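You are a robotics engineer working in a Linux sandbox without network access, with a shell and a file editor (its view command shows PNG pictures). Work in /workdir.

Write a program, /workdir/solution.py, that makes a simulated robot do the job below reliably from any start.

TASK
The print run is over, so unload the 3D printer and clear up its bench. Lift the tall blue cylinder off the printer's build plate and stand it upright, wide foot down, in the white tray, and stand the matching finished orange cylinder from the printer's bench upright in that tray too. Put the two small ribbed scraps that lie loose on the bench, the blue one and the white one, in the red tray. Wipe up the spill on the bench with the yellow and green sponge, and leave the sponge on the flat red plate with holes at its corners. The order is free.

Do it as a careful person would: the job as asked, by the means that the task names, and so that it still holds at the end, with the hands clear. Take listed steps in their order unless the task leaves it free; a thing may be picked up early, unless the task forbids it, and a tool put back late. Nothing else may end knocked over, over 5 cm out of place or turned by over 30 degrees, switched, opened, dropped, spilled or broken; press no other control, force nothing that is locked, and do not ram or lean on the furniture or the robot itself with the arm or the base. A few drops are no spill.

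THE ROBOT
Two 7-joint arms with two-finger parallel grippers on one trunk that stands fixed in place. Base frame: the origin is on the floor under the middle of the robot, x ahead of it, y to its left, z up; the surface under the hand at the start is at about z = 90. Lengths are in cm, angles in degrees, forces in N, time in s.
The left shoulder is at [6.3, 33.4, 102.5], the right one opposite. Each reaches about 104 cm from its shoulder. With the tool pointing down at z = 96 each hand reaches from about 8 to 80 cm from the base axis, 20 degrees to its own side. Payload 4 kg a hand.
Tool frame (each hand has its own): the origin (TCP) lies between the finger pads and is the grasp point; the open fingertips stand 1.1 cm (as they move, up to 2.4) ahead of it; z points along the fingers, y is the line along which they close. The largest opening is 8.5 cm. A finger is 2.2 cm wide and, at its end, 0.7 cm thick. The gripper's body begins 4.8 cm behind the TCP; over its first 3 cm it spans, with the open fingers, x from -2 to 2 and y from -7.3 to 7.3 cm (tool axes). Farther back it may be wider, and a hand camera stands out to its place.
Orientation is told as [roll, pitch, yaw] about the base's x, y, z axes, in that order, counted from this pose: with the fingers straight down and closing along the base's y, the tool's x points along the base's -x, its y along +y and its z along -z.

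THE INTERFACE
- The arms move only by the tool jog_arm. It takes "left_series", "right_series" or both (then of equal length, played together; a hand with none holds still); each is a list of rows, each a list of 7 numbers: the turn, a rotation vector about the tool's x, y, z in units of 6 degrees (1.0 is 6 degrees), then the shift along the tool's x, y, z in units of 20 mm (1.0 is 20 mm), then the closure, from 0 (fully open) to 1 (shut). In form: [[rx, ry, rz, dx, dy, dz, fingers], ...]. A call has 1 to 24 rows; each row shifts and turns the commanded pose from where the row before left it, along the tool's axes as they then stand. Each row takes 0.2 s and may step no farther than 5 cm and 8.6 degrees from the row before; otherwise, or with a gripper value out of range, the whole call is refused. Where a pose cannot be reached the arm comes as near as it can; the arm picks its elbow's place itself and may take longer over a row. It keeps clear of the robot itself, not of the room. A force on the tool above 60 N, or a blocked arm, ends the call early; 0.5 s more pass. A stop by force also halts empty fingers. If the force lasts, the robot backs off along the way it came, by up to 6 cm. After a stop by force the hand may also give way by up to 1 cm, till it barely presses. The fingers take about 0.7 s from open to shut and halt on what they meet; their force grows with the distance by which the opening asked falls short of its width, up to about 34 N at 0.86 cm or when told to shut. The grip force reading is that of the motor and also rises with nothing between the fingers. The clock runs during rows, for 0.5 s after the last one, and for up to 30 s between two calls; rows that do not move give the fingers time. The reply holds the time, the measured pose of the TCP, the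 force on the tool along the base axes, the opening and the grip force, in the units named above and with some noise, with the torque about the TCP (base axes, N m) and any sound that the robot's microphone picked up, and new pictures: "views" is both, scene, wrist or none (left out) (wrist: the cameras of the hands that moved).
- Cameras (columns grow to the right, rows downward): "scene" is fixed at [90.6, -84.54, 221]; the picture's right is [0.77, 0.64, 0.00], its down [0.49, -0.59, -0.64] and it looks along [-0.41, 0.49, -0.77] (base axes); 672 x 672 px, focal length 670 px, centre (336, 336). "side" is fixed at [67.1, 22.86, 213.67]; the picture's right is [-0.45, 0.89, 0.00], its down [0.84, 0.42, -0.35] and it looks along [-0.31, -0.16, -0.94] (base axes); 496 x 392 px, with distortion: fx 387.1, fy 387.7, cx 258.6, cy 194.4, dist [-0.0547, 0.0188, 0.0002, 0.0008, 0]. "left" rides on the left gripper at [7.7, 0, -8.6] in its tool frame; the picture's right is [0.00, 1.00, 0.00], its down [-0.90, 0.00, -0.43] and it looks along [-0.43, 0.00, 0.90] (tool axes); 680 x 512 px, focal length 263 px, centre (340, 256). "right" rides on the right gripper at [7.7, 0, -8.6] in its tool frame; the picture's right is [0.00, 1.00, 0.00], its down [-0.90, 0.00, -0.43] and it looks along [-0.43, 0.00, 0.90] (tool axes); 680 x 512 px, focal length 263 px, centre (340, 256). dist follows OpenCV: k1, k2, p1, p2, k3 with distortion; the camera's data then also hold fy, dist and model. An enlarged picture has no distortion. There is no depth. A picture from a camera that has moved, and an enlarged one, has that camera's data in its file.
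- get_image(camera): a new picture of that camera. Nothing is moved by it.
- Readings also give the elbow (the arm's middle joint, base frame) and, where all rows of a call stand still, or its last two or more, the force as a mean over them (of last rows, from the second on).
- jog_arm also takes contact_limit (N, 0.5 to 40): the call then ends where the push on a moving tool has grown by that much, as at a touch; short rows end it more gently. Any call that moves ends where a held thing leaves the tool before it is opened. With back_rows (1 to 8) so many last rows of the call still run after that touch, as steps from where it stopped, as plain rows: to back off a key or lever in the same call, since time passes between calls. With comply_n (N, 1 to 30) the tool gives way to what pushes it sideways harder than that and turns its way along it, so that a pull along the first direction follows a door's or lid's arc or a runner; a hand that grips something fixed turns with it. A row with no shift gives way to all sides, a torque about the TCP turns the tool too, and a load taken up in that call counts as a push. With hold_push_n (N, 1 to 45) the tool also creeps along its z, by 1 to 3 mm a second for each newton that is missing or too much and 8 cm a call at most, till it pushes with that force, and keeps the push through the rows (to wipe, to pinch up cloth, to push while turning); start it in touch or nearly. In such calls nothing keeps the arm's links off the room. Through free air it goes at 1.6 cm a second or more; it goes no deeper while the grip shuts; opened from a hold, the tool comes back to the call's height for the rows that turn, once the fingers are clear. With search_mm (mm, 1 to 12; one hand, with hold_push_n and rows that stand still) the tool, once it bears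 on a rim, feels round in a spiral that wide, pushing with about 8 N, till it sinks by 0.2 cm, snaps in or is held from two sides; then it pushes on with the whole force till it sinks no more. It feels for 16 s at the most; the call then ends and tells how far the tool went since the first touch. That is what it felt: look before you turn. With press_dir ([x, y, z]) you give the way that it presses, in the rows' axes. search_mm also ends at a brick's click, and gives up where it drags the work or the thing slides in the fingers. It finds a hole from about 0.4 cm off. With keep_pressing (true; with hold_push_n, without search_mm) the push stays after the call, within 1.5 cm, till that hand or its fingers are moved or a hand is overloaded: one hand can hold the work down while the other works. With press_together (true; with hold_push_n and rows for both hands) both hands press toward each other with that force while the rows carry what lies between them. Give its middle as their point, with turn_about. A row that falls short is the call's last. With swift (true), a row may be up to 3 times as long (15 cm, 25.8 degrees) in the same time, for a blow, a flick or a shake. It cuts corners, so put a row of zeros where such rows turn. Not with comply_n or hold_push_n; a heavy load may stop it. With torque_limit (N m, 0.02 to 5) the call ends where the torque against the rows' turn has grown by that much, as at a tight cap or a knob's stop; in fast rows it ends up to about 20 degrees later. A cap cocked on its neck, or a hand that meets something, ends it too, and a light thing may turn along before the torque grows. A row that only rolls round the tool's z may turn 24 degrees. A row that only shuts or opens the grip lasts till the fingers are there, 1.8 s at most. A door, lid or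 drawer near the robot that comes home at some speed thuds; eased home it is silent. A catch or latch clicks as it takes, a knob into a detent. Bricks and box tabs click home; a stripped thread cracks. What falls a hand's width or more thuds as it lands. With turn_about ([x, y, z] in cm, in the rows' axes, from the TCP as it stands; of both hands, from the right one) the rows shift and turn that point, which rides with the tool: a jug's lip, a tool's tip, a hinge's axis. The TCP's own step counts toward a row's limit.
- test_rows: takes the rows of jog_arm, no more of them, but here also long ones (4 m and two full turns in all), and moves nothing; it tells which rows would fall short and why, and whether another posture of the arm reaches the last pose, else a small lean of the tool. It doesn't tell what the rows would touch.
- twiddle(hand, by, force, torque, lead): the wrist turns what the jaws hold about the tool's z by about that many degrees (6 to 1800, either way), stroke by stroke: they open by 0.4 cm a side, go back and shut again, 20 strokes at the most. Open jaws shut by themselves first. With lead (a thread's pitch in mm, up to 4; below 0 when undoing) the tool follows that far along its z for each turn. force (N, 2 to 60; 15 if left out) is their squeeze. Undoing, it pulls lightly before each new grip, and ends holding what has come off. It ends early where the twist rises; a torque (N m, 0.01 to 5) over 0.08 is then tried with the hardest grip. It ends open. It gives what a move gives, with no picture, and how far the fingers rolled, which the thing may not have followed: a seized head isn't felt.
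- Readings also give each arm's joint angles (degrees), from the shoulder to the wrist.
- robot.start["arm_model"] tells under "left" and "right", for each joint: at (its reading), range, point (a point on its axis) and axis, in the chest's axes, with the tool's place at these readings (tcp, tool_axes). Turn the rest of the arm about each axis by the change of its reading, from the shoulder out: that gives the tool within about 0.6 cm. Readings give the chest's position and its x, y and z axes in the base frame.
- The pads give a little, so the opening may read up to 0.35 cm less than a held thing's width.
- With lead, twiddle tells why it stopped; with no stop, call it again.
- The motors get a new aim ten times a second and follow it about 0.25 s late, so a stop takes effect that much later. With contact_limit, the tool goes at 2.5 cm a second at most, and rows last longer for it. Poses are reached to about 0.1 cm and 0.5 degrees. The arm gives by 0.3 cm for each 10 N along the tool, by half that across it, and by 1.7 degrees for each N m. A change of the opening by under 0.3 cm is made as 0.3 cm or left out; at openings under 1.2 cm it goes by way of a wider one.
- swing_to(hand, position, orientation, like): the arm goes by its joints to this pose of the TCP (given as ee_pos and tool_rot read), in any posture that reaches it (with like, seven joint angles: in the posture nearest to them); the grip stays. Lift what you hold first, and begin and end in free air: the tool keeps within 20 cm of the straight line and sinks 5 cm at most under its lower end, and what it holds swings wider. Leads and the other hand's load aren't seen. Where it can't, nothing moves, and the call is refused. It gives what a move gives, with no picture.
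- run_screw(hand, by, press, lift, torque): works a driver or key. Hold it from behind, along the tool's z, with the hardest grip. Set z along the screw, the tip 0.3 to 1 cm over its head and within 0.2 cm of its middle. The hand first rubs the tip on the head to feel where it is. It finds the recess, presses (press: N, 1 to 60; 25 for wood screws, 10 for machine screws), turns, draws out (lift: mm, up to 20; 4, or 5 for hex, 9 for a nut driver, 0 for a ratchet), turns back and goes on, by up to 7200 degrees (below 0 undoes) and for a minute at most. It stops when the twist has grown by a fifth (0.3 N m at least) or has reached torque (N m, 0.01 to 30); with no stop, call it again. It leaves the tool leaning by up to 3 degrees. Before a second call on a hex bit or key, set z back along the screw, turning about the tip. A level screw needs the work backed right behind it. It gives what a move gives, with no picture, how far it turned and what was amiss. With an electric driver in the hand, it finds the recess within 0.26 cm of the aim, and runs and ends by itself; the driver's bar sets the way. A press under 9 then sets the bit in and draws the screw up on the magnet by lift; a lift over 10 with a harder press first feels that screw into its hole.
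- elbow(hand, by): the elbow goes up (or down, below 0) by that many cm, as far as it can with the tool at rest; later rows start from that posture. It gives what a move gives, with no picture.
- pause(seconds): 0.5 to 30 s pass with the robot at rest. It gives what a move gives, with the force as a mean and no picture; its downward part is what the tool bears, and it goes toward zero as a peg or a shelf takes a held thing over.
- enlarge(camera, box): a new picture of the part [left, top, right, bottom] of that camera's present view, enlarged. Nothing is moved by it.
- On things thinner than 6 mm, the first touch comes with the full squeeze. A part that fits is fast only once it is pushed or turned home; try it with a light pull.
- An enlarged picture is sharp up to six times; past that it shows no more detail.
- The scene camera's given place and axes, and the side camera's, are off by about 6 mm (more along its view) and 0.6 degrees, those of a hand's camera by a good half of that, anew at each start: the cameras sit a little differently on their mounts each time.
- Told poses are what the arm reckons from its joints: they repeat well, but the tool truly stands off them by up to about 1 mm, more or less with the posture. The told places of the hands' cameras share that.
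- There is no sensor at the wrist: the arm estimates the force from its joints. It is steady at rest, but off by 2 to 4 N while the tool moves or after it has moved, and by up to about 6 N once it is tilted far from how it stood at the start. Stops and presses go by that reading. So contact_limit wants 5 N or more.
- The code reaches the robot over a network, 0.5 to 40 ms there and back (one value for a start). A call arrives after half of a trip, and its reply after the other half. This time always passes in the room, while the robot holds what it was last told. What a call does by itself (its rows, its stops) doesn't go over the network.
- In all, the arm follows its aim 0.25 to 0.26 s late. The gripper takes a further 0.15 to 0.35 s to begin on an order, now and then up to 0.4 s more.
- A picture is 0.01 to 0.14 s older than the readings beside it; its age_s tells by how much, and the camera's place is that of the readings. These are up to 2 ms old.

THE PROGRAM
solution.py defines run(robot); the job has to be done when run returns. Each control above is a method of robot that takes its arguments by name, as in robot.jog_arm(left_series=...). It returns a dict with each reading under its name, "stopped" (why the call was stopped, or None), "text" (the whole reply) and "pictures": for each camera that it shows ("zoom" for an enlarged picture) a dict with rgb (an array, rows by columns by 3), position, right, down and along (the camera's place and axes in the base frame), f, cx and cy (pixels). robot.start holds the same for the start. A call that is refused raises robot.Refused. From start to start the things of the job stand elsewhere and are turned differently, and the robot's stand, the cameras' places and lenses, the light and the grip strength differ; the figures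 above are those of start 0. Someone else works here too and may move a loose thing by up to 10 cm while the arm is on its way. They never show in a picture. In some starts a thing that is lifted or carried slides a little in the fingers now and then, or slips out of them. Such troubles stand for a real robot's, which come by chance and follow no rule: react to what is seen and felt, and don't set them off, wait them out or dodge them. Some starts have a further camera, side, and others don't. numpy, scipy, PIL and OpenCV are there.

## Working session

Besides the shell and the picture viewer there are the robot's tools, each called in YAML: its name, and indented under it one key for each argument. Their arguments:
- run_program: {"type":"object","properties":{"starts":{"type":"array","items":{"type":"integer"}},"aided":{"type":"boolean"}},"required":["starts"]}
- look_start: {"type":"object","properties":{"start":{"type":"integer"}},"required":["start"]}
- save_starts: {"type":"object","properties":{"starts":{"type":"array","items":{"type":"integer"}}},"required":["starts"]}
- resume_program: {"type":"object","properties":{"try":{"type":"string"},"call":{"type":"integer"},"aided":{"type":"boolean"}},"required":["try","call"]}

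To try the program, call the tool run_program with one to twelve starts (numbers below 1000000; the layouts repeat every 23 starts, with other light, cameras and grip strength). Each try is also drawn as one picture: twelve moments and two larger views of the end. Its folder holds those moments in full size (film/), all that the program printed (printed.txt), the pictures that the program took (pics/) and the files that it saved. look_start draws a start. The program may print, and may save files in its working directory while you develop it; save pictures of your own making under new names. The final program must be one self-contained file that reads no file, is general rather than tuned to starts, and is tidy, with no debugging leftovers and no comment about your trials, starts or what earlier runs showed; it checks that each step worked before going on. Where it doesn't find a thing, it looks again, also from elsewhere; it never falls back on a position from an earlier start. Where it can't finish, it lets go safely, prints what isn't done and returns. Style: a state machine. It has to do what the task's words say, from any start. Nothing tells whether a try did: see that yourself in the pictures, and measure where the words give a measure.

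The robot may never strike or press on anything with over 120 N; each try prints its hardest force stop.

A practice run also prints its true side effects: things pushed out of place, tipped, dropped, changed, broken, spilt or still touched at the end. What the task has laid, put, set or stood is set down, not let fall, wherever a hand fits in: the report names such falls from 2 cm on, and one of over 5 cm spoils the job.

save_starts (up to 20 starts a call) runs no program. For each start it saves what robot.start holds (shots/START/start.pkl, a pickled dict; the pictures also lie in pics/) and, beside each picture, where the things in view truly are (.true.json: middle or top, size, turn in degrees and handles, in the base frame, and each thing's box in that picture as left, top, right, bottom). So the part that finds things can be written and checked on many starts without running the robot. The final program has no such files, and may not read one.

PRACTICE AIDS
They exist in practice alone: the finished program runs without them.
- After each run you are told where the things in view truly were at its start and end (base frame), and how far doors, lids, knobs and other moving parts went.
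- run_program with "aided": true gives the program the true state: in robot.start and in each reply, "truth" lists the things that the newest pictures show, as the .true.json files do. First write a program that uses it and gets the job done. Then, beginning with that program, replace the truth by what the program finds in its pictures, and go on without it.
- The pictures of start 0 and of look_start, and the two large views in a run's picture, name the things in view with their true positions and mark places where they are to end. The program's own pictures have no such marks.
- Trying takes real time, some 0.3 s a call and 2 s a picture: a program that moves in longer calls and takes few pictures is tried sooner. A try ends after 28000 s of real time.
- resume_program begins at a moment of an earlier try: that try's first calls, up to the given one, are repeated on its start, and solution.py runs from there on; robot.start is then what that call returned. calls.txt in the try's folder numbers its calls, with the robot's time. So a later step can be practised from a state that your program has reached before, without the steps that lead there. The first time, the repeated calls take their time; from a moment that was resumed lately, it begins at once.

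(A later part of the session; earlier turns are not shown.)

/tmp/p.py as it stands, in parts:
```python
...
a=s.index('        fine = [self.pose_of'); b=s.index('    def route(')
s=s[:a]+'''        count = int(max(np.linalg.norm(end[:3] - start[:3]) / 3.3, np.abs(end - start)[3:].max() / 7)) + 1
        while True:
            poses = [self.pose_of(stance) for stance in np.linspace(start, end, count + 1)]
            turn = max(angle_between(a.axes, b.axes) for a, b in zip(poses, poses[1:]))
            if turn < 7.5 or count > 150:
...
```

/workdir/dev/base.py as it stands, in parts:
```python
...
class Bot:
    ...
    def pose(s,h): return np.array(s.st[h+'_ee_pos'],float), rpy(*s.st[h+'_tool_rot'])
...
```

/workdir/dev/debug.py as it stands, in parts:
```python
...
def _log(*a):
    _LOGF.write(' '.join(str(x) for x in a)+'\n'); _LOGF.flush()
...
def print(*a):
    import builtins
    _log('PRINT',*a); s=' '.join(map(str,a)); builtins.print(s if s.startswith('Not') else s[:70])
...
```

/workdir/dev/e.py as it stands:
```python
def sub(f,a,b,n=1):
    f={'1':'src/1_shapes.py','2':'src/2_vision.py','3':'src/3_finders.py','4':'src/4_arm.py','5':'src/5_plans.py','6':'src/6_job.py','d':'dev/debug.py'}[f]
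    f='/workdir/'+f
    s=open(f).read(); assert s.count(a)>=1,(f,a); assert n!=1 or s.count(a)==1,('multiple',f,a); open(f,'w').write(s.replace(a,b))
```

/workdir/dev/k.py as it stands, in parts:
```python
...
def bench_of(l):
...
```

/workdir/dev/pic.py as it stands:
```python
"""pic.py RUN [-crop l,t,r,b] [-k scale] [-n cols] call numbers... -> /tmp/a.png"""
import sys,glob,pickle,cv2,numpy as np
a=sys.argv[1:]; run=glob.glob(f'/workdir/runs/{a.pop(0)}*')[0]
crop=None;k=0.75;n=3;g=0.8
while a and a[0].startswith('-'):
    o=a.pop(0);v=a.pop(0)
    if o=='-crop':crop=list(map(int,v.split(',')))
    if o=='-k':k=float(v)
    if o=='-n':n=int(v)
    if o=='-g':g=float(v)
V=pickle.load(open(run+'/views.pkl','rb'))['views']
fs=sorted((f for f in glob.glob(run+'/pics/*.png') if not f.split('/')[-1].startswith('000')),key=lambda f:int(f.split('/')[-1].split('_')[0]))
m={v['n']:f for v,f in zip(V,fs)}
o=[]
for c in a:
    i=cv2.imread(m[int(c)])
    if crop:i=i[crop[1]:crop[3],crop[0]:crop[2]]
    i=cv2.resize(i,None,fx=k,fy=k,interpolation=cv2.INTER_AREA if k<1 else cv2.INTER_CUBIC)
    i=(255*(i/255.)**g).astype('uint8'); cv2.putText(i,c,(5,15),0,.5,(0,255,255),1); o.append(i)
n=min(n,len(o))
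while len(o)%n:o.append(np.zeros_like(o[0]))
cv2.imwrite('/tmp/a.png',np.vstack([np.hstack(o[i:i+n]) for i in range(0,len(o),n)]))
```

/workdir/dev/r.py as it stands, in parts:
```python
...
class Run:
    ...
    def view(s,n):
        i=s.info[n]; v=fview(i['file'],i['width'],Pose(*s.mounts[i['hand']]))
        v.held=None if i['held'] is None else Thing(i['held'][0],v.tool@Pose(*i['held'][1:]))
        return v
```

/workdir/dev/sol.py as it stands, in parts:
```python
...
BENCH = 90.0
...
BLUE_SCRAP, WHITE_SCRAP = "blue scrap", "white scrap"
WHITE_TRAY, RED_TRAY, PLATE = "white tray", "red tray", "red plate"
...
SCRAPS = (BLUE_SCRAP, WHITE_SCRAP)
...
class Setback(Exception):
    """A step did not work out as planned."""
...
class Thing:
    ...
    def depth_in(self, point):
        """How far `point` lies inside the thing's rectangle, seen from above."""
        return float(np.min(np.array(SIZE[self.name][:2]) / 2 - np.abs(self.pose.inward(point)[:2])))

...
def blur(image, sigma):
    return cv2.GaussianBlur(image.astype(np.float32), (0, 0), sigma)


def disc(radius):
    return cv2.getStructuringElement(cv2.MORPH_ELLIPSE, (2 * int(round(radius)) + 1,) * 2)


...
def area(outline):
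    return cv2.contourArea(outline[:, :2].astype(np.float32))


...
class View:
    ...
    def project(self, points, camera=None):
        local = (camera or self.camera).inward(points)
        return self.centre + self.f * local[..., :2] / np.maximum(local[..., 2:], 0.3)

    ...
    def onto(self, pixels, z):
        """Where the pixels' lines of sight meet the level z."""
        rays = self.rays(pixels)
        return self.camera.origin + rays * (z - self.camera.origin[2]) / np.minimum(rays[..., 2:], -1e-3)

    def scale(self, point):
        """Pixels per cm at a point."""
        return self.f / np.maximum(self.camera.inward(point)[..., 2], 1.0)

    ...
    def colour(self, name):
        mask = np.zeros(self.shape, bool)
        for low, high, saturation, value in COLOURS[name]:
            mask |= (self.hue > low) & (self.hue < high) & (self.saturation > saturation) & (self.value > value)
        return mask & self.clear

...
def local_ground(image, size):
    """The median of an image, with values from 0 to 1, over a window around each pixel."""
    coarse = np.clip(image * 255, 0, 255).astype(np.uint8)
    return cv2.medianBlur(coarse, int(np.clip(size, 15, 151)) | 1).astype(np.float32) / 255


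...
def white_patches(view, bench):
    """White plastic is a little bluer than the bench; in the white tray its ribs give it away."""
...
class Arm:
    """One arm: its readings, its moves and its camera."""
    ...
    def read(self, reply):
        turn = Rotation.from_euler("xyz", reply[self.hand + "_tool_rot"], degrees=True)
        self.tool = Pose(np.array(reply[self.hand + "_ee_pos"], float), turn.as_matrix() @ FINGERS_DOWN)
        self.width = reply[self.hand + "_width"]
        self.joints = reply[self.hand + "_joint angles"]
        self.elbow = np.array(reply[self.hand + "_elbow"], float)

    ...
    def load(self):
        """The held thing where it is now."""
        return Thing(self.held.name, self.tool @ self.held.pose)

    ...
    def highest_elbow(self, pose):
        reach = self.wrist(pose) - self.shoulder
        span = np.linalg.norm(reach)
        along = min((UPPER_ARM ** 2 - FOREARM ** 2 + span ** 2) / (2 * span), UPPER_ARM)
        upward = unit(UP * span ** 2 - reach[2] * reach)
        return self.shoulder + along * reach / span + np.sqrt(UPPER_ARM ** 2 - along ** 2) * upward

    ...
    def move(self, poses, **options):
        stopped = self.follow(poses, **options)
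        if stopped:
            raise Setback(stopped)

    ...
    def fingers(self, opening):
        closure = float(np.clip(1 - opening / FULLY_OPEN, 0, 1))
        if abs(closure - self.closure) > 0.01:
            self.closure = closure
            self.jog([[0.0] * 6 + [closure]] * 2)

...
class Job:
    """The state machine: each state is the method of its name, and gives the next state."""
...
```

```bash
cd /workdir && python3 dev/pic.py 022_start18 -n 3 -k 0.62 35 50 102
```

```text
(no output)
```

View /tmp/a.png

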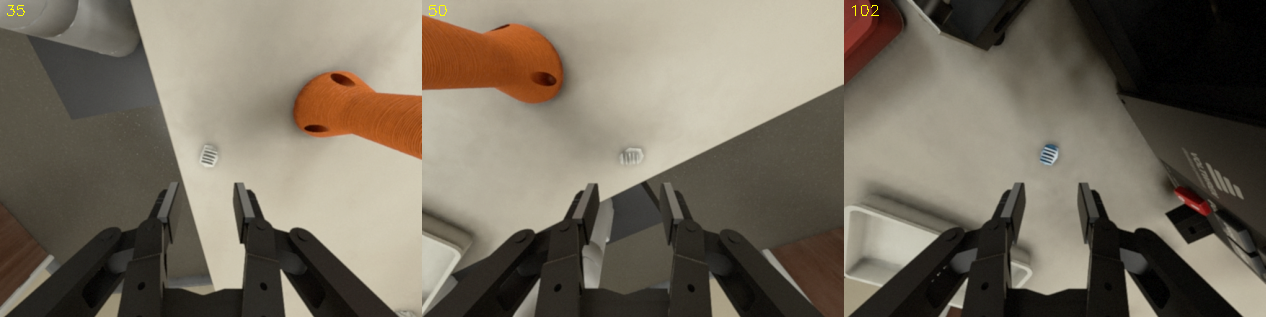

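```bash
cd /workdir && cat src/2_vision.py dev/r.py
```

```text
# ---------------------------------------------------------------------------- pictures

# Colours once the bench is made grey: (hue from, hue to, least saturation, least brightness).
COLOURS = {
    "red": [(-18, 9, 0.33, 0.2)],
    "orange": [(8, 29, 0.66, 0.25)],
    "blue": [(182, 228, 0.3, 0.1)],
    "sponge": [(95, 170, 0.25, 0.18), (41, 95, 0.48, 0.25)],
    "green": [(80, 122, 0.33, 0.25)],
    "amber": [(22, 42, 0.22, 0.5)],
}
COLOUR_OF = {RED_TRAY: "red", PLATE: "red", SPONGE: "sponge", BLUE_SCRAP: "blue",
             BLUE_CYLINDER: "blue", ORANGE_CYLINDER: "orange"}
MAP_X, MAP_Y = np.arange(5, 85, 0.5), np.arange(-125, 85, 0.5)


def blur(image, sigma):
    return cv2.GaussianBlur(image.astype(np.float32), (0, 0), sigma)


def disc(radius):
    return cv2.getStructuringElement(cv2.MORPH_ELLIPSE, (2 * int(round(radius)) + 1,) * 2)


def grow(mask, radius):
    return cv2.dilate(mask.astype(np.uint8), disc(radius)) > 0


def blobs(mask, least=8):
    """The outlines of the connected patches of a mask."""
    contours = cv2.findContours(mask.astype(np.uint8), cv2.RETR_EXTERNAL, cv2.CHAIN_APPROX_NONE)[0]
    return [contour[:, 0] for contour in contours if cv2.contourArea(contour) >= least]


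def area(outline):
    return cv2.contourArea(outline[:, :2].astype(np.float32))


def map_points(z):
    x, y = np.meshgrid(MAP_X, MAP_Y, indexing="ij")
    return np.dstack([x, y, np.full_like(x, z)])


class View:
    """A hand camera's picture, with its colours told relative to those of the bench."""

    def __init__(self, picture, tool, width, mount=None):
        self.tool, self.width, self.f = tool, width, picture["f"]
        self.centre = np.array([picture["cx"], picture["cy"]]) - 0.5
        self.told = Pose(np.array(picture["position"], float),
                         np.column_stack([picture[key] for key in ("right", "down", "along")]))
        rgb = blur(picture["rgb"], 0.6)
        self.shape = rgb.shape[:2]
        balanced = rgb / self.bench_colour(rgb)
        self.rgb, self.grey = balanced, balanced.mean(2)
        self.hue, self.saturation, self.value = cv2.split(cv2.cvtColor(balanced, cv2.COLOR_RGB2HSV))
        self.hue[self.hue > 300] -= 360
        self.correct(mount or Pose(np.zeros(3), np.eye(3)))

    @staticmethod
    def bench_colour(rgb):
        pixels = rgb[:300:3, ::3].reshape(-1, 3)
        pale = pixels[pixels.min(1) > 0.58 * pixels.max(1)]
        if len(pale) < 200:
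            pale = pixels
        brightness = pale.sum(1)
        return np.median(pale[brightness > 0.7 * np.percentile(brightness, 85)], axis=0).astype(np.float32)

    def correct(self, mount):
        """Allow for how the camera sits on its mount, and work out what the hand hides."""
        self.camera = self.told @ mount
        self.clear = ~grow(self.silhouette([self.tool.outward(part) for part in finger_parts(self.width)]), 5)

    def hide(self, thing):
        self.clear = self.clear & ~grow(self.silhouette(thing.parts()), 14)

    def project(self, points, camera=None):
        local = (camera or self.camera).inward(points)
        return self.centre + self.f * local[..., :2] / np.maximum(local[..., 2:], 0.3)

    def rays(self, pixels):
        flat = (np.asarray(pixels, float) - self.centre) / self.f
        return np.concatenate([flat, np.ones_like(flat[..., :1])], -1) @ self.camera.axes.T

    def onto(self, pixels, z):
        """Where the pixels' lines of sight meet the level z."""
        rays = self.rays(pixels)
        return self.camera.origin + rays * (z - self.camera.origin[2]) / np.minimum(rays[..., 2:], -1e-3)

    def scale(self, point):
        """Pixels per cm at a point."""
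        return self.f / np.maximum(self.camera.inward(point)[..., 2], 1.0)

    def sample(self, image, points):
        pixels = self.project(points).astype(np.float32)
        grid = pixels if pixels.ndim == 3 else pixels[None]
        values = cv2.remap(image.astype(np.float32), grid, None, cv2.INTER_LINEAR)
        return values.reshape(pixels.shape[:-1])

    def sees(self, points):
        return self.sample(self.clear, points) > 0.99

    def colour(self, name):
        mask = np.zeros(self.shape, bool)
        for low, high, saturation, value in COLOURS[name]:
            mask |= (self.hue > low) & (self.hue < high) & (self.saturation > saturation) & (self.value > value)
        return mask & self.clear

    def hulls(self, parts):
        return [cv2.convexHull(np.clip(self.project(part), -4000, 4000).astype(np.float32))[:, 0] for part in parts]

    def silhouette(self, parts):
        canvas = np.zeros(self.shape, np.uint8)
        for hull in self.hulls(parts):
            cv2.fillConvexPoly(canvas, np.round(hull * 16).astype(np.int32), 1, shift=4)
        return canvas > 0


def mount_error(views):
    """How a hand camera is off its told place, from where it shows the open fingers."""
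    view = views[0]
    brightest = np.minimum(np.max([other.grey for other in views], axis=0), 0.8)
    gap, tip = FULLY_OPEN / 2, fingertip(FULLY_OPEN)
    edges = [((0.92, gap + 0.15, tip), (0.92, gap + 0.55, tip), (0, 0, 1), 6),
             ((0.7, gap, tip), (-0.7, gap, tip), (0, -1, 0), 6),
             ((-0.92, gap, tip - 0.4), (-0.92, gap, tip - 3.0), (0, -1, 0), 8)]
    points = np.vstack([np.linspace(a, b, count) for a, b, _, count in edges])
    normals = np.vstack([np.tile(normal, (count, 1)) for _, _, normal, count in edges])
    points, normals = np.vstack([points, points * (1, -1, 1)]), np.vstack([normals, normals * (1, -1, 1)])
    sides = np.array([points + normals, points - normals])
    in_camera = np.mean([other.told.inward(other.tool.outward(sides)) for other in views], axis=0)
    middle, across = in_camera.mean(0), in_camera[0] - in_camera.mean(0)

    def contrast(shift_and_roll, reach):
        camera = Pose(shift_and_roll[:3], spin(shift_and_roll[3]))
        outer, inner = (ndimage.map_coordinates(brightest, view.project(at, camera).T[::-1], order=1)
                        for at in (middle + reach * across, middle - reach * across))
        return np.mean(outer - inner) - 0.004 * shift_and_roll[3] ** 2

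    steps = np.arange(-1.0, 1.01, 0.25)
    error = max(lattice(steps, steps, steps, [0]), key=lambda q: contrast(q, 0.3))
    for reach in (0.25, 0.15, 0.08):
        error = optimise(lambda q: contrast(q, reach), error, (0.1, 0.1, 0.1, 0.3))
    return Pose(error[:3], spin(error[3]))


"""replay views of a run: from r import *; R=Run('009'); v=R.view(175)"""
from d import *
import glob,pickle
class Run:
    def __init__(s,name):
        s.dir=glob.glob(f'/workdir/runs/{name}*')[0]
        V=pickle.load(open(s.dir+'/views.pkl','rb'))['views']
        fs=sorted((f for f in glob.glob(s.dir+'/pics/*.png') if not f.split('/')[-1].startswith('000')),key=lambda f:int(f.split('/')[-1].split('_')[0]))
        s.info={v['n']:dict(v,file=f) for v,f in zip(V,fs)}
        s.mounts={v['hand']:v['mount'] for v in V if v['mount'] is not None}
        s.t={int(l.split()[0]):float(l.split()[1]) for l in open(s.dir+'/calls.txt') if l.split()[0].isdigit()}
    def view(s,n):
        i=s.info[n]; v=fview(i['file'],i['width'],Pose(*s.mounts[i['hand']]))
        v.held=None if i['held'] is None else Thing(i['held'][0],v.tool@Pose(*i['held'][1:]))
        return v
```

```bash
cd /workdir && cat dev/d.py | head -40; cat dev/t1.py; cat > dev/t7.py <<'E'
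from r import *
from k import bench_of
import cv2
out=[]
for run,n,p in (('022_start18',35,(19,-52)),('022_start18',102,(48,-8.1)),('022_start41',35,(19,-52)),('022_start41',50,(19,-52))):
    v=Run(run).view(n); b=bench_of(18); c=v.project(np.array([*p,90.5])).astype(int)
    m=white_patches(v,b); bl=v.colour('blue')
    sl=(slice(c[1]-45,c[1]+45),slice(c[0]-45,c[0]+45))
    im=np.clip(v.rgb[sl]*180,0,255).astype(np.uint8)
    mk=np.dstack([m[sl],m[sl],m[sl]|bl[sl]]).astype(np.uint8)*255
    out.append(np.vstack([im,mk]))
    print(v.rgb[sl][35:55,35:55].mean((0,1)),v.rgb[sl][:10].mean((0,1)),v.scale(np.array([*p,90.5])))
cv2.imwrite('/tmp/a.png',cv2.resize(np.hstack(out),None,fx=2.5,fy=2.5,interpolation=0)[...,::-1])
E
cd dev; python3 t7.py
```

```text
import sys,pickle,json,glob,time; sys.path.insert(0,'/workdir/dev')
exec(open('/workdir/dev/build.py').read().split('if len')[0])
from sol import *
import sol
from u import load
np.set_printoptions(precision=2,suppress=True,linewidth=170)
TRUTH=pickle.load(open('/workdir/dev/truth.pkl','rb'))
_s,_c=np.sin(np.radians(25.53)),np.cos(np.radians(25.53))
CAM=Pose(np.array([7.7,0,-8.6]),np.column_stack([[0,1,0],[-_c,0,-_s],[-_s,0,_c]]))
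def tool_of(p):
    A=np.column_stack([p['right'],p['down'],p['along']]); R=A@CAM.axes.T
    return Pose(np.array(p['position'])-R@CAM.origin,R)
def fview(f,width=8.52,mount=None):
    p=load(f); return View(p,tool_of(p),width,mount)
def sviews(i):
    s=pickle.load(open(f'/workdir/shots/{i}/start.pkl','rb')); out=[]
    for h in ('left','right'):
        R=Rotation.from_euler('xyz',s[h+'_tool_rot'],degrees=True).as_matrix()@FINGERS_DOWN
        v=View(s['pictures'][h],Pose(np.array(s[h+'_ee_pos']),R),s[h+'_width']); out.append(v)
    return out
TN={BLUE_CYLINDER:'blue cylinder',ORANGE_CYLINDER:'printed cylinder',WHITE_TRAY:'finished parts tray',RED_TRAY:'scrap tray',PLATE:'printed base plate',SPONGE:'sponge',BLUE_SCRAP:'blue scrap',WHITE_SCRAP:'white scrap'}
def err(t,lay):
    T=TRUTH[lay%23][TN[t.name]]; e=t.pose.origin[:2]-T['centre'][:2]
    y=T.get('yaw')
    if t.name==SPONGE:
        c=np.array(T['corners']); y=bearing(c[1]-c[0]) if np.linalg.norm((c[1]-c[0])[:2])>7.5 else bearing(c[2]-c[1])
    return np.r_[e,0 if t.name in CYLINDERS else (t.yaw-y+90)%180-90]
class B:
    def __init__(s,l): s.t={}; s.p=TRUTH[l%23]['blue cylinder']['centre']
    def known(s,*n): return [s.t[k] for k in n if s.t.get(k)]
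    def in_work_area(s,p): return (p[...,0]<s.p[0]-19)&(p[...,0]>8)
    def floor_at(s,p,n): return 99.3 if np.abs(p[:2]-s.p[:2]).max()<8 else 90.
def cal_sviews(i):
    vs=sviews(i)
    for v in vs:
        e=mount_error([v])
        if np.abs(e.origin).max()<1.0: v.correct(e)
    return vs
from d import *
import collections
R=collections.defaultdict(list); t0=time.time()
for i in range(43):
    vs=cal_sviews(i); b=B(i)
    line=''
    for n,f in ((RED_TRAY,find_box),(SPONGE,find_box),(PLATE,find_box),(ORANGE_CYLINDER,find_cylinder),(WHITE_TRAY,lambda n,v,b:find_white_tray(v,b)),(BLUE_SCRAP,find_scrap),(WHITE_SCRAP,find_scrap)):
        sol.LOG.clear(); t=b.t[n]=f(n,vs,b)
        if t: R[n].append(err(t,i))
        if not t or np.abs(err(t,i)[:2]).max()>1.2: line+=f'|{n} '+('%5.1f%5.1f%4.0f'%tuple(err(t,i)) if t else '--')
        if n in SCRAPS: line+=' '.join(f' {n[0]}{a}@{p[0]:.0f},{p[1]:.0f}:{ar}' for a,p,ar in sol.LOG[-1] if np.linalg.norm(p-TRUTH[i%23][n]['centre'][:2])>2.5)
    t=find_spill(vs,b)
    if not t or np.abs(t.middle[:2]-b.p[:2]-[-54.3,5.3]).max()>1.5: line+=f' spill {t and t.middle}'
    if line: print(i,line)
for n in R: print(n,len(R[n]),np.median(R[n],0),np.std(R[n],0))
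print(time.time()-t0)
[0.79 0.83 0.87] [0.94 0.94 0.94] 13.86927296961409
[0.74 0.86 1.04] [0.9 0.9 0.9] 14.041432766603892
[0.72 0.75 0.79] [0.86 0.86 0.86] 13.874619605625652
[0.78 0.79 0.82] [0.87 0.85 0.85] 13.908557945080466
```

View /tmp/a.png

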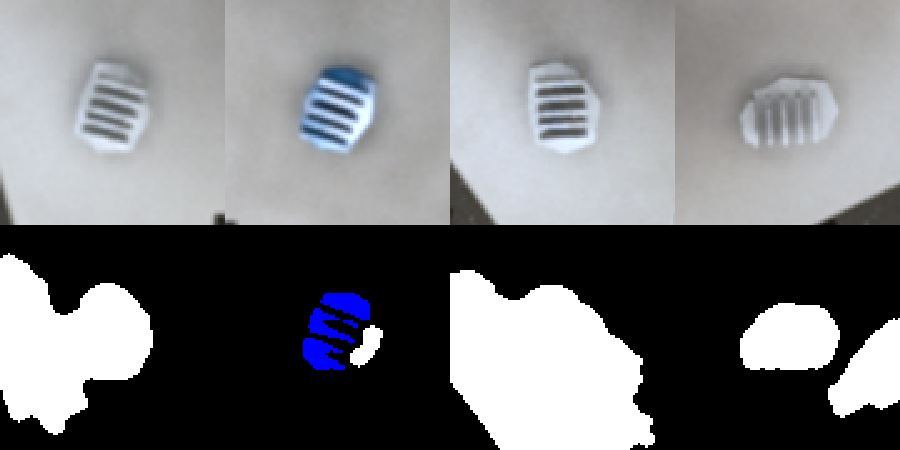

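```bash
cd /workdir && cat > dev/t8.py <<'E'
"""replay all close scrap finds of recorded runs"""
from r import *
from k import bench_of
import re
from multiprocessing import Pool
def one(d):
    name=d.split('/')[-1]; lay=int(name.split('start')[1])%23; R=Run(name); out=[]; n=None; st=''
    for l in open(d+'/log.txt'):
        if l.startswith('=='): st=l.split()[1]
        m=re.match(r' look (\d+)_',l)
        if m: n=int(m[1])
        m=re.match(r'  find (\w+ scrap) (None|\[.*?\])',l)
        if m and st!='SURVEY':
            old=None if m[2]=='None' else np.array(m[2][1:-1].split(),float)
            b=bench_of(lay); del b.things[BLUE_SCRAP],b.things[WHITE_SCRAP]
            t=find_scrap(m[1],[R.view(n)],b)
            out.append((name,n,st,m[1],old,None if t is None else t.pose.origin,t and area(t.outline)))
    return out
if __name__=='__main__':
    ds=sorted(d for p in sys.argv[1:] for d in glob.glob(f'/workdir/runs/{p}*'))
    res=[r for o in Pool(6).map(one,ds) for r in o]; e=[]
    for name,n,st,w,old,new,a in res:
        if old is None or new is None or np.linalg.norm((old-new)[:2])>0.25: print(name,n,st,w,old,new,a and round(a,1))
        else: e.append(np.linalg.norm((old-new)[:2]))
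    print(len(res),np.mean(e))
E
python3 - <<'E'
import sys; sys.path.insert(0,'/workdir/dev')
from e import sub
sub('3','''    ground = local_ground(np.where(pale & (np.abs(blueness - 0.5) < 0.15), blueness, 0.5), 9 * scale)
''','''    ground = local_ground(np.where(pale & (view.value > 0.6) & (np.abs(blueness - 0.5) < 0.15), blueness, 0.5), 9 * scale)
''')
sub('3','''    scale = float(view.scale(view.onto(view.centre - (0, 80), BENCH)))
    pale =''','''    scale = view.bench_scale
    pale =''')
sub('3','''def find_scrap(name, views, bench):''','''def blue_patches(view):
    """Blue plastic, with the gaps closed that glare leaves between its ribs."""
    return cv2.morphologyEx(view.colour("blue").astype(np.uint8), cv2.MORPH_CLOSE, disc(0.22 * view.bench_scale)) > 0


def find_scrap(name, views, bench):''')
sub('3','''if pale else view.colour("blue")''','''if pale else blue_patches(view)''')
sub('2','''    def sample(self, image, points):''','''    @property
    def bench_scale(self):
        """Pixels per cm on the bench ahead of the fingers."""
        return float(self.scale(self.onto(self.centre - (0, 80), BENCH)))

    def sample(self, image, points):''')
E
nproc; cd dev; python3 -c "import d"; time python3 t8.py 014 020 021 022
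```

```text
2
014_start12 87 GRIP blue scrap None None None
014_start12 97 GRIP blue scrap None None None
014_start12 108 GRIP blue scrap None None None
021_start18 35 GRIP white scrap None None None
021_start18 46 FIND white scrap [ 18.99 -51.92  90.  ] None None
022_start18 35 GRIP white scrap None None None
022_start18 102 GRIP blue scrap None [48.03 -7.79 90.  ] 3.2
022_start41 35 GRIP white scrap None None None
022_start41 50 GRIP white scrap None None None
022_start41 61 FIND white scrap [ 19.03 -51.92  90.  ] None None
295 0.005502315164080386
real	0m7.212s
user	0m12.211s
sys	0m1.804s
```

```bash
cd /workdir && python3 - <<'E'
import sys; sys.path.insert(0,'/workdir/dev')
from e import sub
sub('3','''    ground = local_ground(np.where(pale & (view.value > 0.6) & (np.abs(blueness - 0.5) < 0.15), blueness, 0.5), 9 * scale)
''','''    bench_like = pale & (view.value > 0.6) & (np.abs(blueness - 0.5) < 0.15)
    filled = blur(blueness * bench_like, scale) / np.maximum(blur(bench_like, scale), 1e-3)
    ground = local_ground(np.where(bench_like, blueness, filled), 6 * scale)
''')
E
cd dev; python3 t7.py >/dev/null; time python3 t8.py 012 014 020 021 022; python3 t1.py | tail -32 | cut -c1-150
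```

```text
014_start12 87 GRIP blue scrap None None None
014_start12 97 GRIP blue scrap None None None
014_start12 108 GRIP blue scrap None None None
020_start12 249 INSPECT white scrap [45.99 25.36 90.  ] [46.49 17.72 90.38] 5.4
021_start18 35 GRIP white scrap None [ 19.   -51.93  90.  ] 5.0
022_start18 35 GRIP white scrap None [ 18.97 -51.87  90.  ] 4.9
022_start18 102 GRIP blue scrap None [48.03 -7.79 90.  ] 3.2
022_start41 35 GRIP white scrap None [ 19.09 -51.82  90.  ] 4.8
022_start41 50 GRIP white scrap None [ 19.13 -51.99  90.  ] 4.7
353 0.01105689120781695
0 |orange cylinder --
6 |orange cylinder -- w1.8@60,-36:2.9
8 |orange cylinder --
10 |red tray  -0.6 -1.3   0|sponge  -0.5 -1.9   0|red plate  -0.6 -1.5   1|blue scrap  -0.4 -1.4   5 w2.5@28,-16:3.3 spill [23.31  6.11 90.  ]
14 |orange cylinder --
17 |orange cylinder --
18 |white scrap --
19 |orange cylinder --|blue scrap --|white scrap  17.0 11.2  39 w1.8@54,-85:2.6
22 |red plate --|white scrap --
23 |orange cylinder -- spill [22.49  9.3  90.  ]
26 |white scrap   1.3 -0.3 -12
29 |orange cylinder --
31 |orange cylinder --|white scrap  -1.4 -0.1 -13
36  w1.9@59,-42:2.9
37 |orange cylinder --
40 |orange cylinder --
41 |white scrap  -1.5  0.4 -11 spill [22.77 15.25 90.  ]
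42 |red tray  -1.7 -0.6  -2|orange cylinder --|blue scrap --|white scrap --
red tray 43 [-0.16  0.04  0.09] [0.32 0.31 0.63]
sponge 43 [-0.18 -0.    0.09] [0.26 0.4  0.71]
red plate 42 [-0.08  0.07 -0.09] [0.27 0.34 0.96]
white tray 43 [-0.06  0.04  0.16] [0.22 0.17 0.45]
blue scrap 41 [-0.21 -0.04  2.37] [ 0.25  0.38 16.51]
white scrap 40 [-0.13  0.   -0.85] [ 2.71  1.77 19.19]
orange cylinder 31 [-0.13 -0.09  0.  ] [0.4  0.28 0.  ]
21.746641874313354
real	0m8.893s
user	0m15.762s
sys	0m1.542s
```

View /tmp/a.png

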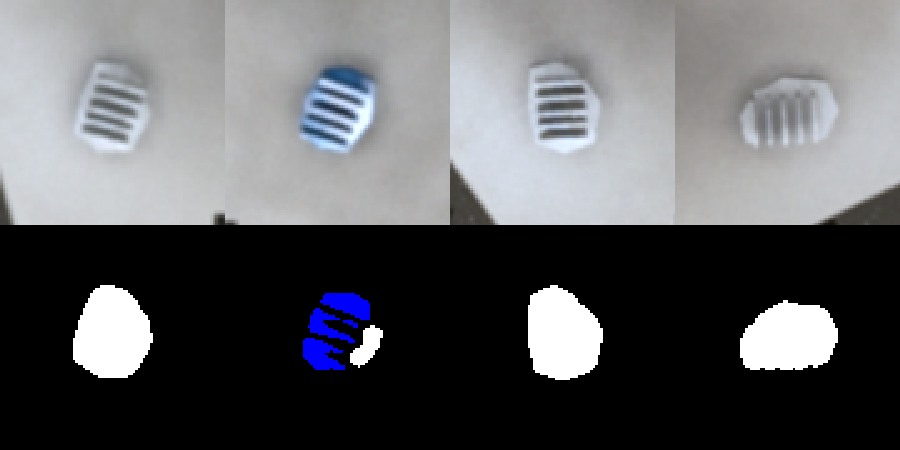

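```bash
cd /workdir && python3 - <<'E'
import sys; sys.path.insert(0,'/workdir/dev')
from e import sub
sub('4','''            self.raise_elbow()
            self.move(poses[first:first + count])
        self.raise_elbow()

    def raise_elbow(self):
        sag = float(self.highest_elbow(self.tool)[2] - self.elbow[2])
        if sag > 4:
            with suppress(self.robot.Refused):
                self.read(self.robot.elbow(hand=self.hand, by=min(sag, 20)))
''','''            self.raise_elbow()
            self.move(poses[first:first + count])
        self.raise_elbow()

    @property
    def sag(self):
        return float(self.highest_elbow(self.tool)[2] - self.elbow[2])

    def raise_elbow(self):
        if self.sag > 4:
            with suppress(self.robot.Refused):
                self.read(self.robot.elbow(hand=self.hand, by=min(self.sag, 20)))
        if self.sag > 15 and self.elbow[2] < BENCH + 20:
            raise Setback("the elbow hangs too low to go on")
''')
E
cat > dev/drop.py <<'E'
_DROPPED=set(); _JOB=[None]; _ST=[None]
_ji=Job.__init__
def _init(self,robot):
    _ji(self,robot); _JOB[0]=self; self._dice=np.random.default_rng(int(abs(robot.start['left_ee_pos'][0])*1000))
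Job.__init__=_init
_bt=Job.bring_to
def _bring(self,arm,plans):
    _ST[0]=1
    try: return _bt(self,arm,plans)
    finally: _ST[0]=0
Job.bring_to=_bring
_tr=Arm.travel
def _travel(self,poses):
    j=_JOB[0]
    if _ST[0] and self.held is not None and self.held.name in DROP and self.held.name not in _DROPPED and len(poses)>2:
        _DROPPED.add(self.held.name); idx=list(range(1,len(poses)))
        if self.held.name in SCRAPS:
            idx=[i for i in idx if j.bench.things[WHITE_TRAY].depth_in(poses[i].origin)>0.5] or idx
        i=int(j._dice.choice(idx)); _tr(self,poses[:i+1]); c=self.closure
        _log('  DROP',self.held.name,self.load().pose.origin)
        self.fingers(min(8.5,self.width+(3.5 if self.held.name!=BLUE_SCRAP else 2))); self.robot.pause(seconds=1); self.fingers(8.5*(1-c))
        raise Setback('DROP '+str(self.load().pose.origin.round()))
    _tr(self,poses)
Arm.travel=_travel
E
cat dev/build.py; (cat dev/debug.py dev/drop.py; echo "DROP=set(CHORES)") > /tmp/dd.py; python3 dev/build.py x /tmp/dd.py
```

```text
import glob,sys
parts=[open(f).read() for f in sorted(glob.glob('/workdir/src/[0-9]*.py'))]
code=''.join(parts).rstrip()+'\n'
open('/workdir/dev/sol.py','w').write(code)
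if len(sys.argv)>1:
    for extra in sys.argv[2:]: code+='\n\n'+open(extra).read()
    open('/workdir/solution.py','w').write(code)
```

run_program:
  starts: [23,26,29,31,32]

```text
start 23: the program ran to its end; ended at 732 s after 526 calls; force stops 0; side effects: cylinder orange tipped; cylinder orange on the floor; cylinder orange was dropped, not set down; sponge was dropped, not set down; blue cylinder was let fall 5 cm into its place; picture: runs/023_start23/film.png
truly, at the start (base frame, cm): blue cylinder middle [78.3, 2.7, 106.1], turned -92.0 degrees; finished parts tray top [25.1, -17.7, 90.3], turned 103.0 degrees; printed cylinder middle [20.2, -58.3, 96.8], turned 55.0 degrees; support scrap middle [46.0, -19.8, 90.5], turned 108.0 degrees; scrap tray middle [42.4, 14.5, 91.7], turned -9.0 degrees; support scrap middle [33.9, -52.3, 90.5], turned 146.0 degrees; sponge middle [23.3, 24.7, 91.6]; printed base plate middle [35.1, 44.5, 90.9], turned -138.0 degrees; printer heat button middle [56.9, -25.3, 105.2], slid to -0.0 (shut 0.0, open 0.2); printer purge button middle [56.9, -28.5, 105.2], slid to -0.0 (shut 0.0, open 0.2); printer print button middle [56.9, -22.1, 105.2], slid to -0.0 (shut 0.0, open 0.2); cable chain middle [60.5, 8.7, 122.9], slid to 0.0 (shut 0.0, open 5.2); printer bed out button middle [56.9, -25.3, 102.4], slid to -0.0 (shut 0.0, open 0.2); printer stop button middle [56.9, -28.5, 102.4], slid to -0.0 (shut 0.0, open 0.2); printer home button middle [56.9, -22.1, 102.4], slid to -0.0 (shut 0.0, open 0.2); printer load button middle [56.9, -25.3, 99.7], slid to -0.0 (shut 0.0, open 0.2)
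truly, at the end (base frame, cm): blue cylinder middle [26.6, -22.9, 97.2], turned -117.0 degrees; printed cylinder middle [-118.3, -51.0, 2.3], turned 97.0 degrees; support scrap middle [40.9, 13.6, 90.9], turned -154.0 degrees; scrap tray middle [42.4, 14.5, 91.7], turned -9.0 degrees; support scrap middle [44.8, 15.0, 90.9], turned -168.0 degrees; sponge middle [35.0, 44.5, 93.4]; printed base plate middle [35.1, 44.5, 90.9], turned -138.0 degrees; sanding block middle [50.5, 59.0, 91.5], turned -32.0 degrees; memory stick middle [50.0, -39.2, 93.0], turned -90.0 degrees
truly, parts that move: printer heat button slides from 0 (shut) to 2 (open) mm: -0 at the start, -0 to -0 on the way, -0 at the end; printer purge button slides from 0 (shut) to 2 (open) mm: -0 at the start, -0 to -0 on the way, -0 at the end; printer print button slides from 0 (shut) to 2 (open) mm: -0 at the start, -0 to -0 on the way, -0 at the end; cable chain slides from 0 (shut) to 52 (open) mm: 0 at the start, 0 to 0 on the way, 0 at the end; printer bed out button slides from 0 (shut) to 2 (open) mm: -0 at the start, -0 to -0 on the way, -0 at the end; printer stop button slides from 0 (shut) to 2 (open) mm: -0 at the start, -0 to -0 on the way, -0 at the end; printer home button slides from 0 (shut) to 2 (open) mm: -0 at the start, -0 to -0 on the way, -0 at the end; printer load button slides from 0 (shut) to 2 (open) mm: -0 at the start, -0 to -0 on the way, -0 at the end
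grip (white scrap): stopped in row 5 (right hand): the held thing left
grip (white scrap): the fingers closed to 0.0 cm
carry (white scrap): DROP [ 39. -29.  96.]
carry (blue scrap): DROP [46.  2. 95.]
carry (sponge): DROP [ 30.  17. 107.]
carry (blue cylinder): DROP [ 27. -20.  96.]
carry (orange cylinder): DROP [ 14. -51.  99.]
find (orange cylinder): the orange cylinder is nowhere to be seen
grip (white scrap): it is no longer there
find (orange cylinder): the orange cylinder is nowhere to be seen
find (orange cylinder): the orange cylinder is nowhere to be seen
Not done: the orange cylinder is not in the white tray.

start 26: the program ran to its end; ended at 308 s after 213 calls; force stops 0; side effects: sponge was dropped, not set down; picture: runs/023_start26/film.png
truly, at the start (base frame, cm): blue cylinder middle [83.3, 7.7, 106.1], turned -92.0 degrees; finished parts tray top [29.7, -14.8, 90.3], turned 74.0 degrees; printed cylinder middle [24.2, -46.2, 96.8], turned -143.0 degrees; support scrap middle [57.9, 16.1, 90.5], turned -19.0 degrees; scrap tray middle [47.3, 14.9, 91.7], turned 86.0 degrees; support scrap middle [42.8, -46.8, 90.5], turned 64.0 degrees; sponge middle [30.9, 39.3, 91.6]; printed base plate middle [44.0, 31.0, 90.9], turned -90.0 degrees; support scrap middle [43.4, 14.6, 90.9], turned 150.0 degrees; printer print button middle [61.9, -17.1, 105.2], slid to -0.0 (shut 0.0, open 0.2); printer heat button middle [61.9, -20.3, 105.2], slid to -0.0 (shut 0.0, open 0.2); finished parts tray middle [29.7, -14.8, 91.5], turned 74.0 degrees; printer home button middle [61.9, -17.1, 102.4], slid to -0.0 (shut 0.0, open 0.2); printer purge button middle [61.9, -23.5, 105.2], slid to -0.0 (shut 0.0, open 0.2); cable chain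 middle [65.5, 13.7, 122.9], slid to 0.0 (shut 0.0, open 5.2); support scrap middle [50.9, 18.8, 90.9], turned -164.0 degrees
truly, at the end (base frame, cm): blue cylinder middle [83.3, 7.7, 106.1], turned -92.0 degrees; finished parts tray top [29.7, -14.8, 90.3], turned 74.0 degrees; printed cylinder middle [24.2, -46.2, 96.8], turned -143.0 degrees; support scrap middle [46.9, 18.9, 90.9], turned -29.0 degrees; scrap tray middle [47.3, 14.9, 91.7], turned 86.0 degrees; support scrap middle [48.6, 13.6, 90.9], turned 180.0 degrees; sponge middle [36.5, 18.7, 93.2]; printed base plate middle [44.0, 31.0, 90.9], turned -90.0 degrees
truly, parts that move: printer print button slides from 0 (shut) to 2 (open) mm: -0 at the start, -0 to -0 on the way, -0 at the end; printer heat button slides from 0 (shut) to 2 (open) mm: -0 at the start, -0 to -0 on the way, -0 at the end; printer home button slides from 0 (shut) to 2 (open) mm: -0 at the start, -0 to -0 on the way, -0 at the end; printer purge button slides from 0 (shut) to 2 (open) mm: -0 at the start, -0 to -0 on the way, -0 at the end; cable chain slides from 0 (shut) to 52 (open) mm: 0 at the start, 0 to 0 on the way, 0 at the end; printer gantry slides from 0 (shut) to 162 (open) mm: 0 at the start, 0 to 0 on the way, 0 at the end; print head slides from 0 (shut) to 100 (open) mm: 0 at the start, 0 to 0 on the way, 0 at the end; printer bed out button slides from 0 (shut) to 2 (open) mm: -0 at the start, -0 to -0 on the way, -0 at the end
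carry (white scrap): DROP [45. -9. 95.]
carry (sponge): DROP [ 38.  20. 106.]
carry (sponge): there is no clear place to set it down
carry (sponge): there is no clear place to set it down
carry (sponge): there is no clear place to set it down
carry (sponge): there is no clear place to set it down
carry (sponge): there is no clear place to set it down
carry (sponge): there is no clear place to set it down
carry (sponge): there is no clear place to set it down
carry (sponge): there is no clear place to set it down
carry (sponge): there is no clear place to set it down
carry (sponge): there is no clear place to set it down
carry (sponge): there is no clear place to set it down
carry (sponge): there is no clear place to set it down
carry (sponge): there is no clear place to set it down
Not done: the sponge is not on the red plate; the blue cylinder is not in the white tray; the orange cylinder is not in the white tray.

start 29: the program ran to its end; ended at 537 s after 372 calls; force stops 0; side effects: blue cylinder was dropped, not set down; sponge was dropped, not set down; picture: runs/023_start29/film.png
truly, at the start (base frame, cm): blue cylinder middle [83.3, 12.7, 106.1], turned -92.0 degrees; finished parts tray top [33.3, -6.9, 90.3], turned -2.0 degrees; printed cylinder middle [24.6, -48.8, 96.8], turned -63.0 degrees; support scrap middle [49.7, 0.3, 90.5], turned -5.0 degrees; scrap tray middle [45.3, 21.9, 91.7], turned -153.0 degrees; support scrap middle [32.4, -51.7, 90.5], turned -107.0 degrees; sponge middle [23.0, 41.1, 91.6]; printed base plate middle [41.1, 47.7, 90.9], turned 114.0 degrees; finished parts tray middle [33.3, -6.9, 91.5], turned -2.0 degrees; printer print button middle [61.9, -12.1, 105.2], slid to -0.0 (shut 0.0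, open 0.2); printer heat button middle [61.9, -15.3, 105.2], slid to -0.0 (shut 0.0, open 0.2); support scrap middle [40.1, 23.0, 90.9], turned -43.0 degrees; printer purge button middle [61.9, -18.5, 105.2], slid to -0.0 (shut 0.0, open 0.2); printer home button middle [61.9, -12.1, 102.4], slid to -0.0 (shut 0.0, open 0.2); printer bed out button middle [61.9, -15.3, 102.4], slid to -0.0 (shut 0.0, open 0.2); printer stop button middle [61.9, -18.5, 102.4], slid to -0.0 (shut 0.0, open 0.2)
truly, at the end (base frame, cm): blue cylinder middle [38.7, -7.3, 97.2], turned -110.0 degrees; finished parts tray top [33.3, -6.9, 90.3], turned -2.0 degrees; printed cylinder middle [27.8, -6.6, 97.2], turned 39.0 degrees; support scrap middle [47.7, 25.2, 90.9], turned -76.0 degrees; scrap tray middle [44.8, 22.7, 91.7], turned -154.0 degrees; support scrap middle [44.5, 23.6, 90.9], turned 15.0 degrees; sponge middle [41.3, 47.7, 93.4]; printed base plate middle [41.1, 47.7, 90.9], turned 114.0 degrees
truly, parts that move: printer print button slides from 0 (shut) to 2 (open) mm: -0 at the start, -0 to -0 on the way, -0 at the end; printer heat button slides from 0 (shut) to 2 (open) mm: -0 at the start, -0 to -0 on the way, -0 at the end; printer purge button slides from 0 (shut) to 2 (open) mm: -0 at the start, -0 to -0 on the way, -0 at the end; printer home button slides from 0 (shut) to 2 (open) mm: -0 at the start, -0 to -0 on the way, -0 at the end; printer bed out button slides from 0 (shut) to 2 (open) mm: -0 at the start, -0 to -0 on the way, -0 at the end; printer stop button slides from 0 (shut) to 2 (open) mm: -0 at the start, -0 to -0 on the way, -0 at the end; cable chain slides from 0 (shut) to 52 (open) mm: 0 at the start, 0 to 0 on the way, 0 at the end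; printer gantry slides from 0 (shut) to 162 (open) mm: 0 at the start, 0 to 0 on the way, 0 at the end
grip (white scrap): the fingers closed to 0.0 cm
carry (white scrap): DROP [ 39. -10.  97.]
carry (blue scrap): DROP [51.  9. 95.]
carry (sponge): DROP [ 36.  26. 107.]
carry (blue cylinder): DROP [ 51.   2. 100.]
carry (orange cylinder): DROP [ 27. -18.  96.]
The job is done.

start 31: the program ran to its end; ended at 649 s after 446 calls; force stops 0; side effects: done tray was pushed out of place; picture: runs/023_start31/film.png
truly, at the start (base frame, cm): blue cylinder middle [78.3, 7.7, 106.1], turned -92.0 degrees; finished parts tray top [30.1, -14.1, 90.3], turned 144.0 degrees; printed cylinder middle [32.1, -56.6, 96.8], turned 14.0 degrees; support scrap middle [52.2, -2.1, 90.5], turned 170.0 degrees; scrap tray middle [39.0, 15.0, 91.7], turned 168.0 degrees; support scrap middle [25.5, -49.3, 90.5], turned 138.0 degrees; sponge middle [30.1, 44.0, 91.6]; printed base plate middle [38.0, 29.6, 90.9], turned -10.0 degrees; cable chain middle [60.5, 13.7, 122.9], slid to 0.0 (shut 0.0, open 5.2); printer print button middle [56.9, -17.1, 105.2], slid to -0.0 (shut 0.0, open 0.2); printer heat button middle [56.9, -20.3, 105.2], slid to -0.0 (shut 0.0, open 0.2); support scrap middle [35.6, 19.1, 90.9], turned -82.0 degrees; printer purge button middle [56.9, -23.5, 105.2], slid to -0.0 (shut 0.0, open 0.2); printer home button middle [56.9, -17.1, 102.4], slid to -0.0 (shut 0.0, open 0.2); support scrap middle [38.8, 11.1, 90.9], turned -128.0 degrees; printer bed out button middle [56.9, -20.3, 102.4], slid to -0.0 (shut 0.0, open 0.2)
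truly, at the end (base frame, cm): blue cylinder middle [20.4, -0.4, 97.2], turned -159.0 degrees; finished parts tray top [20.5, -5.6, 90.3], turned 110.0 degrees; printed cylinder middle [22.4, -10.3, 97.2], turned 72.0 degrees; support scrap middle [42.6, 15.4, 90.9], turned 166.0 degrees; scrap tray middle [38.9, 15.1, 91.7], turned 168.0 degrees; support scrap middle [38.4, 14.1, 90.9], turned -35.0 degrees; sponge middle [37.8, 29.5, 93.4]; printed base plate middle [38.0, 29.6, 90.9], turned -10.0 degrees; sanding block middle [50.5, 64.0, 91.5], turned -32.0 degrees
truly, parts that move: cable chain slides from 0 (shut) to 52 (open) mm: 0 at the start, 0 to 0 on the way, 0 at the end; printer print button slides from 0 (shut) to 2 (open) mm: -0 at the start, -0 to -0 on the way, -0 at the end; printer heat button slides from 0 (shut) to 2 (open) mm: -0 at the start, -0 to -0 on the way, -0 at the end; printer purge button slides from 0 (shut) to 2 (open) mm: -0 at the start, -0 to -0 on the way, -0 at the end; printer home button slides from 0 (shut) to 2 (open) mm: -0 at the start, -0 to -0 on the way, -0 at the end; printer bed out button slides from 0 (shut) to 2 (open) mm: -0 at the start, -0 to -0 on the way, -0 at the end; printer gantry slides from 0 (shut) to 162 (open) mm: 0 at the start, 0 to 0 on the way, 0 at the end; print head slides from 0 (shut) to 100 (open) mm: 0 at the start, 0 to 0 on the way, 0 at the end
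carry (white scrap): DROP [34. -9. 97.]
carry (blue scrap): DROP [42.  0. 97.]
grip (blue scrap): the fingers closed to 0.0 cm
carry (sponge): DROP [ 29.  23. 102.]
carry (blue cylinder): DROP [ 48.   9. 101.]
reach (blue cylinder): there is no clear way to grasp it
carry (orange cylinder): DROP [ 29. -43.  98.]
grip (orange cylinder): it is no longer there
The job is done.

start 32: the program ran to its end; ended at 539 s after 438 calls; force stops 0; side effects: cylinder orange tipped; cylinder orange was dropped, not set down; stray scrap was dropped, not set down; blue cylinder was let fall 4 cm into its place; printed cylinder was let fall 8 cm into its place; support scrap was let fall 5 cm into its place; picture: runs/023_start32/film.png
truly, at the start (base frame, cm): blue cylinder middle [83.3, 2.7, 106.1], turned -92.0 degrees; finished parts tray top [32.3, -14.1, 90.3], turned -90.0 degrees; printed cylinder middle [30.2, -47.8, 96.8], turned 16.0 degrees; support scrap middle [46.1, -28.2, 90.5], turned -47.0 degrees; scrap tray middle [45.0, 7.0, 91.7], turned -90.0 degrees; support scrap middle [41.9, -48.4, 90.5], turned 21.0 degrees; sponge middle [26.3, 39.1, 91.6]; printed base plate middle [39.8, 25.3, 90.9], turned -169.0 degrees; cable chain middle [65.5, 8.7, 122.9], slid to 0.0 (shut 0.0, open 5.2); support scrap middle [41.6, 2.9, 90.9], turned 20.0 degrees; support scrap middle [48.9, 7.5, 90.9], turned -26.0 degrees; finished parts tray middle [32.3, -14.1, 91.5], turned -90.0 degrees; printer print button middle [61.9, -22.1, 105.2], slid to -0.0 (shut 0.0, open 0.2); printer heat button middle [61.9, -25.3, 105.2], slid to -0.0 (shut 0.0, open 0.2); printer purge button middle [61.9, -28.5, 105.2], slid to -0.0 (shut 0.0, open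 0.2); printer gantry middle [72.3, 1.4, 121.9], slid to 0.0 (shut 0.0, open 16.2)
truly, at the end (base frame, cm): blue cylinder middle [34.3, -19.9, 97.2], turned 176.0 degrees; finished parts tray top [32.3, -14.1, 90.3], turned -90.0 degrees; printed cylinder middle [31.6, -22.4, 94.1], turned 44.0 degrees; support scrap middle [43.7, 6.8, 90.9], turned 40.0 degrees; scrap tray middle [45.0, 6.9, 91.7], turned -90.0 degrees; support scrap middle [44.0, -1.4, 91.1], turned 167.0 degrees; sponge middle [39.7, 25.4, 93.4]; printed base plate middle [39.9, 25.2, 90.9], turned -169.0 degrees
truly, parts that move: cable chain slides from 0 (shut) to 52 (open) mm: 0 at the start, 0 to 0 on the way, 0 at the end; printer print button slides from 0 (shut) to 2 (open) mm: -0 at the start, -0 to -0 on the way, -0 at the end; printer heat button slides from 0 (shut) to 2 (open) mm: -0 at the start, -0 to -0 on the way, -0 at the end; printer purge button slides from 0 (shut) to 2 (open) mm: -0 at the start, -0 to -0 on the way, -0 at the end; printer gantry slides from 0 (shut) to 162 (open) mm: 0 at the start, 0 to 0 on the way, 0 at the end; printer home button slides from 0 (shut) to 2 (open) mm: -0 at the start, -0 to -0 on the way, -0 at the end; print head slides from 0 (shut) to 100 (open) mm: 0 at the start, 0 to 0 on the way, 0 at the end; printer bed out button slides from 0 (shut) to 2 (open) mm: -0 at the start, -0 to -0 on the way, -0 at the end
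carry (white scrap): DROP [42. -4. 97.]
find (white scrap): the white scrap is nowhere to be seen
carry (blue scrap): DROP [ 47. -15.  96.]
carry (sponge): DROP [ 36.  17. 104.]
carry (blue cylinder): DROP [ 34. -20.  98.]
carry (orange cylinder): DROP [ 25. -17. 100.]
reach (orange cylinder): there is no clear way to grasp it
reach (orange cylinder): there is no clear way to grasp it
reach (white scrap): there is no clear way to grasp it
reach (white scrap): there is no clear way to grasp it
reach (orange cylinder): there is no clear way to grasp it
reach (orange cylinder): there is no clear way to grasp it
reach (orange cylinder): there is no clear way to grasp it
find (white scrap): the white scrap is nowhere to be seen
reach (orange cylinder): there is no clear way to grasp it
reach (orange cylinder): there is no clear way to grasp it
reach (orange cylinder): there is no clear way to grasp it
Not done: the white scrap is not in the red tray; the orange cylinder is not in the white tray.
```

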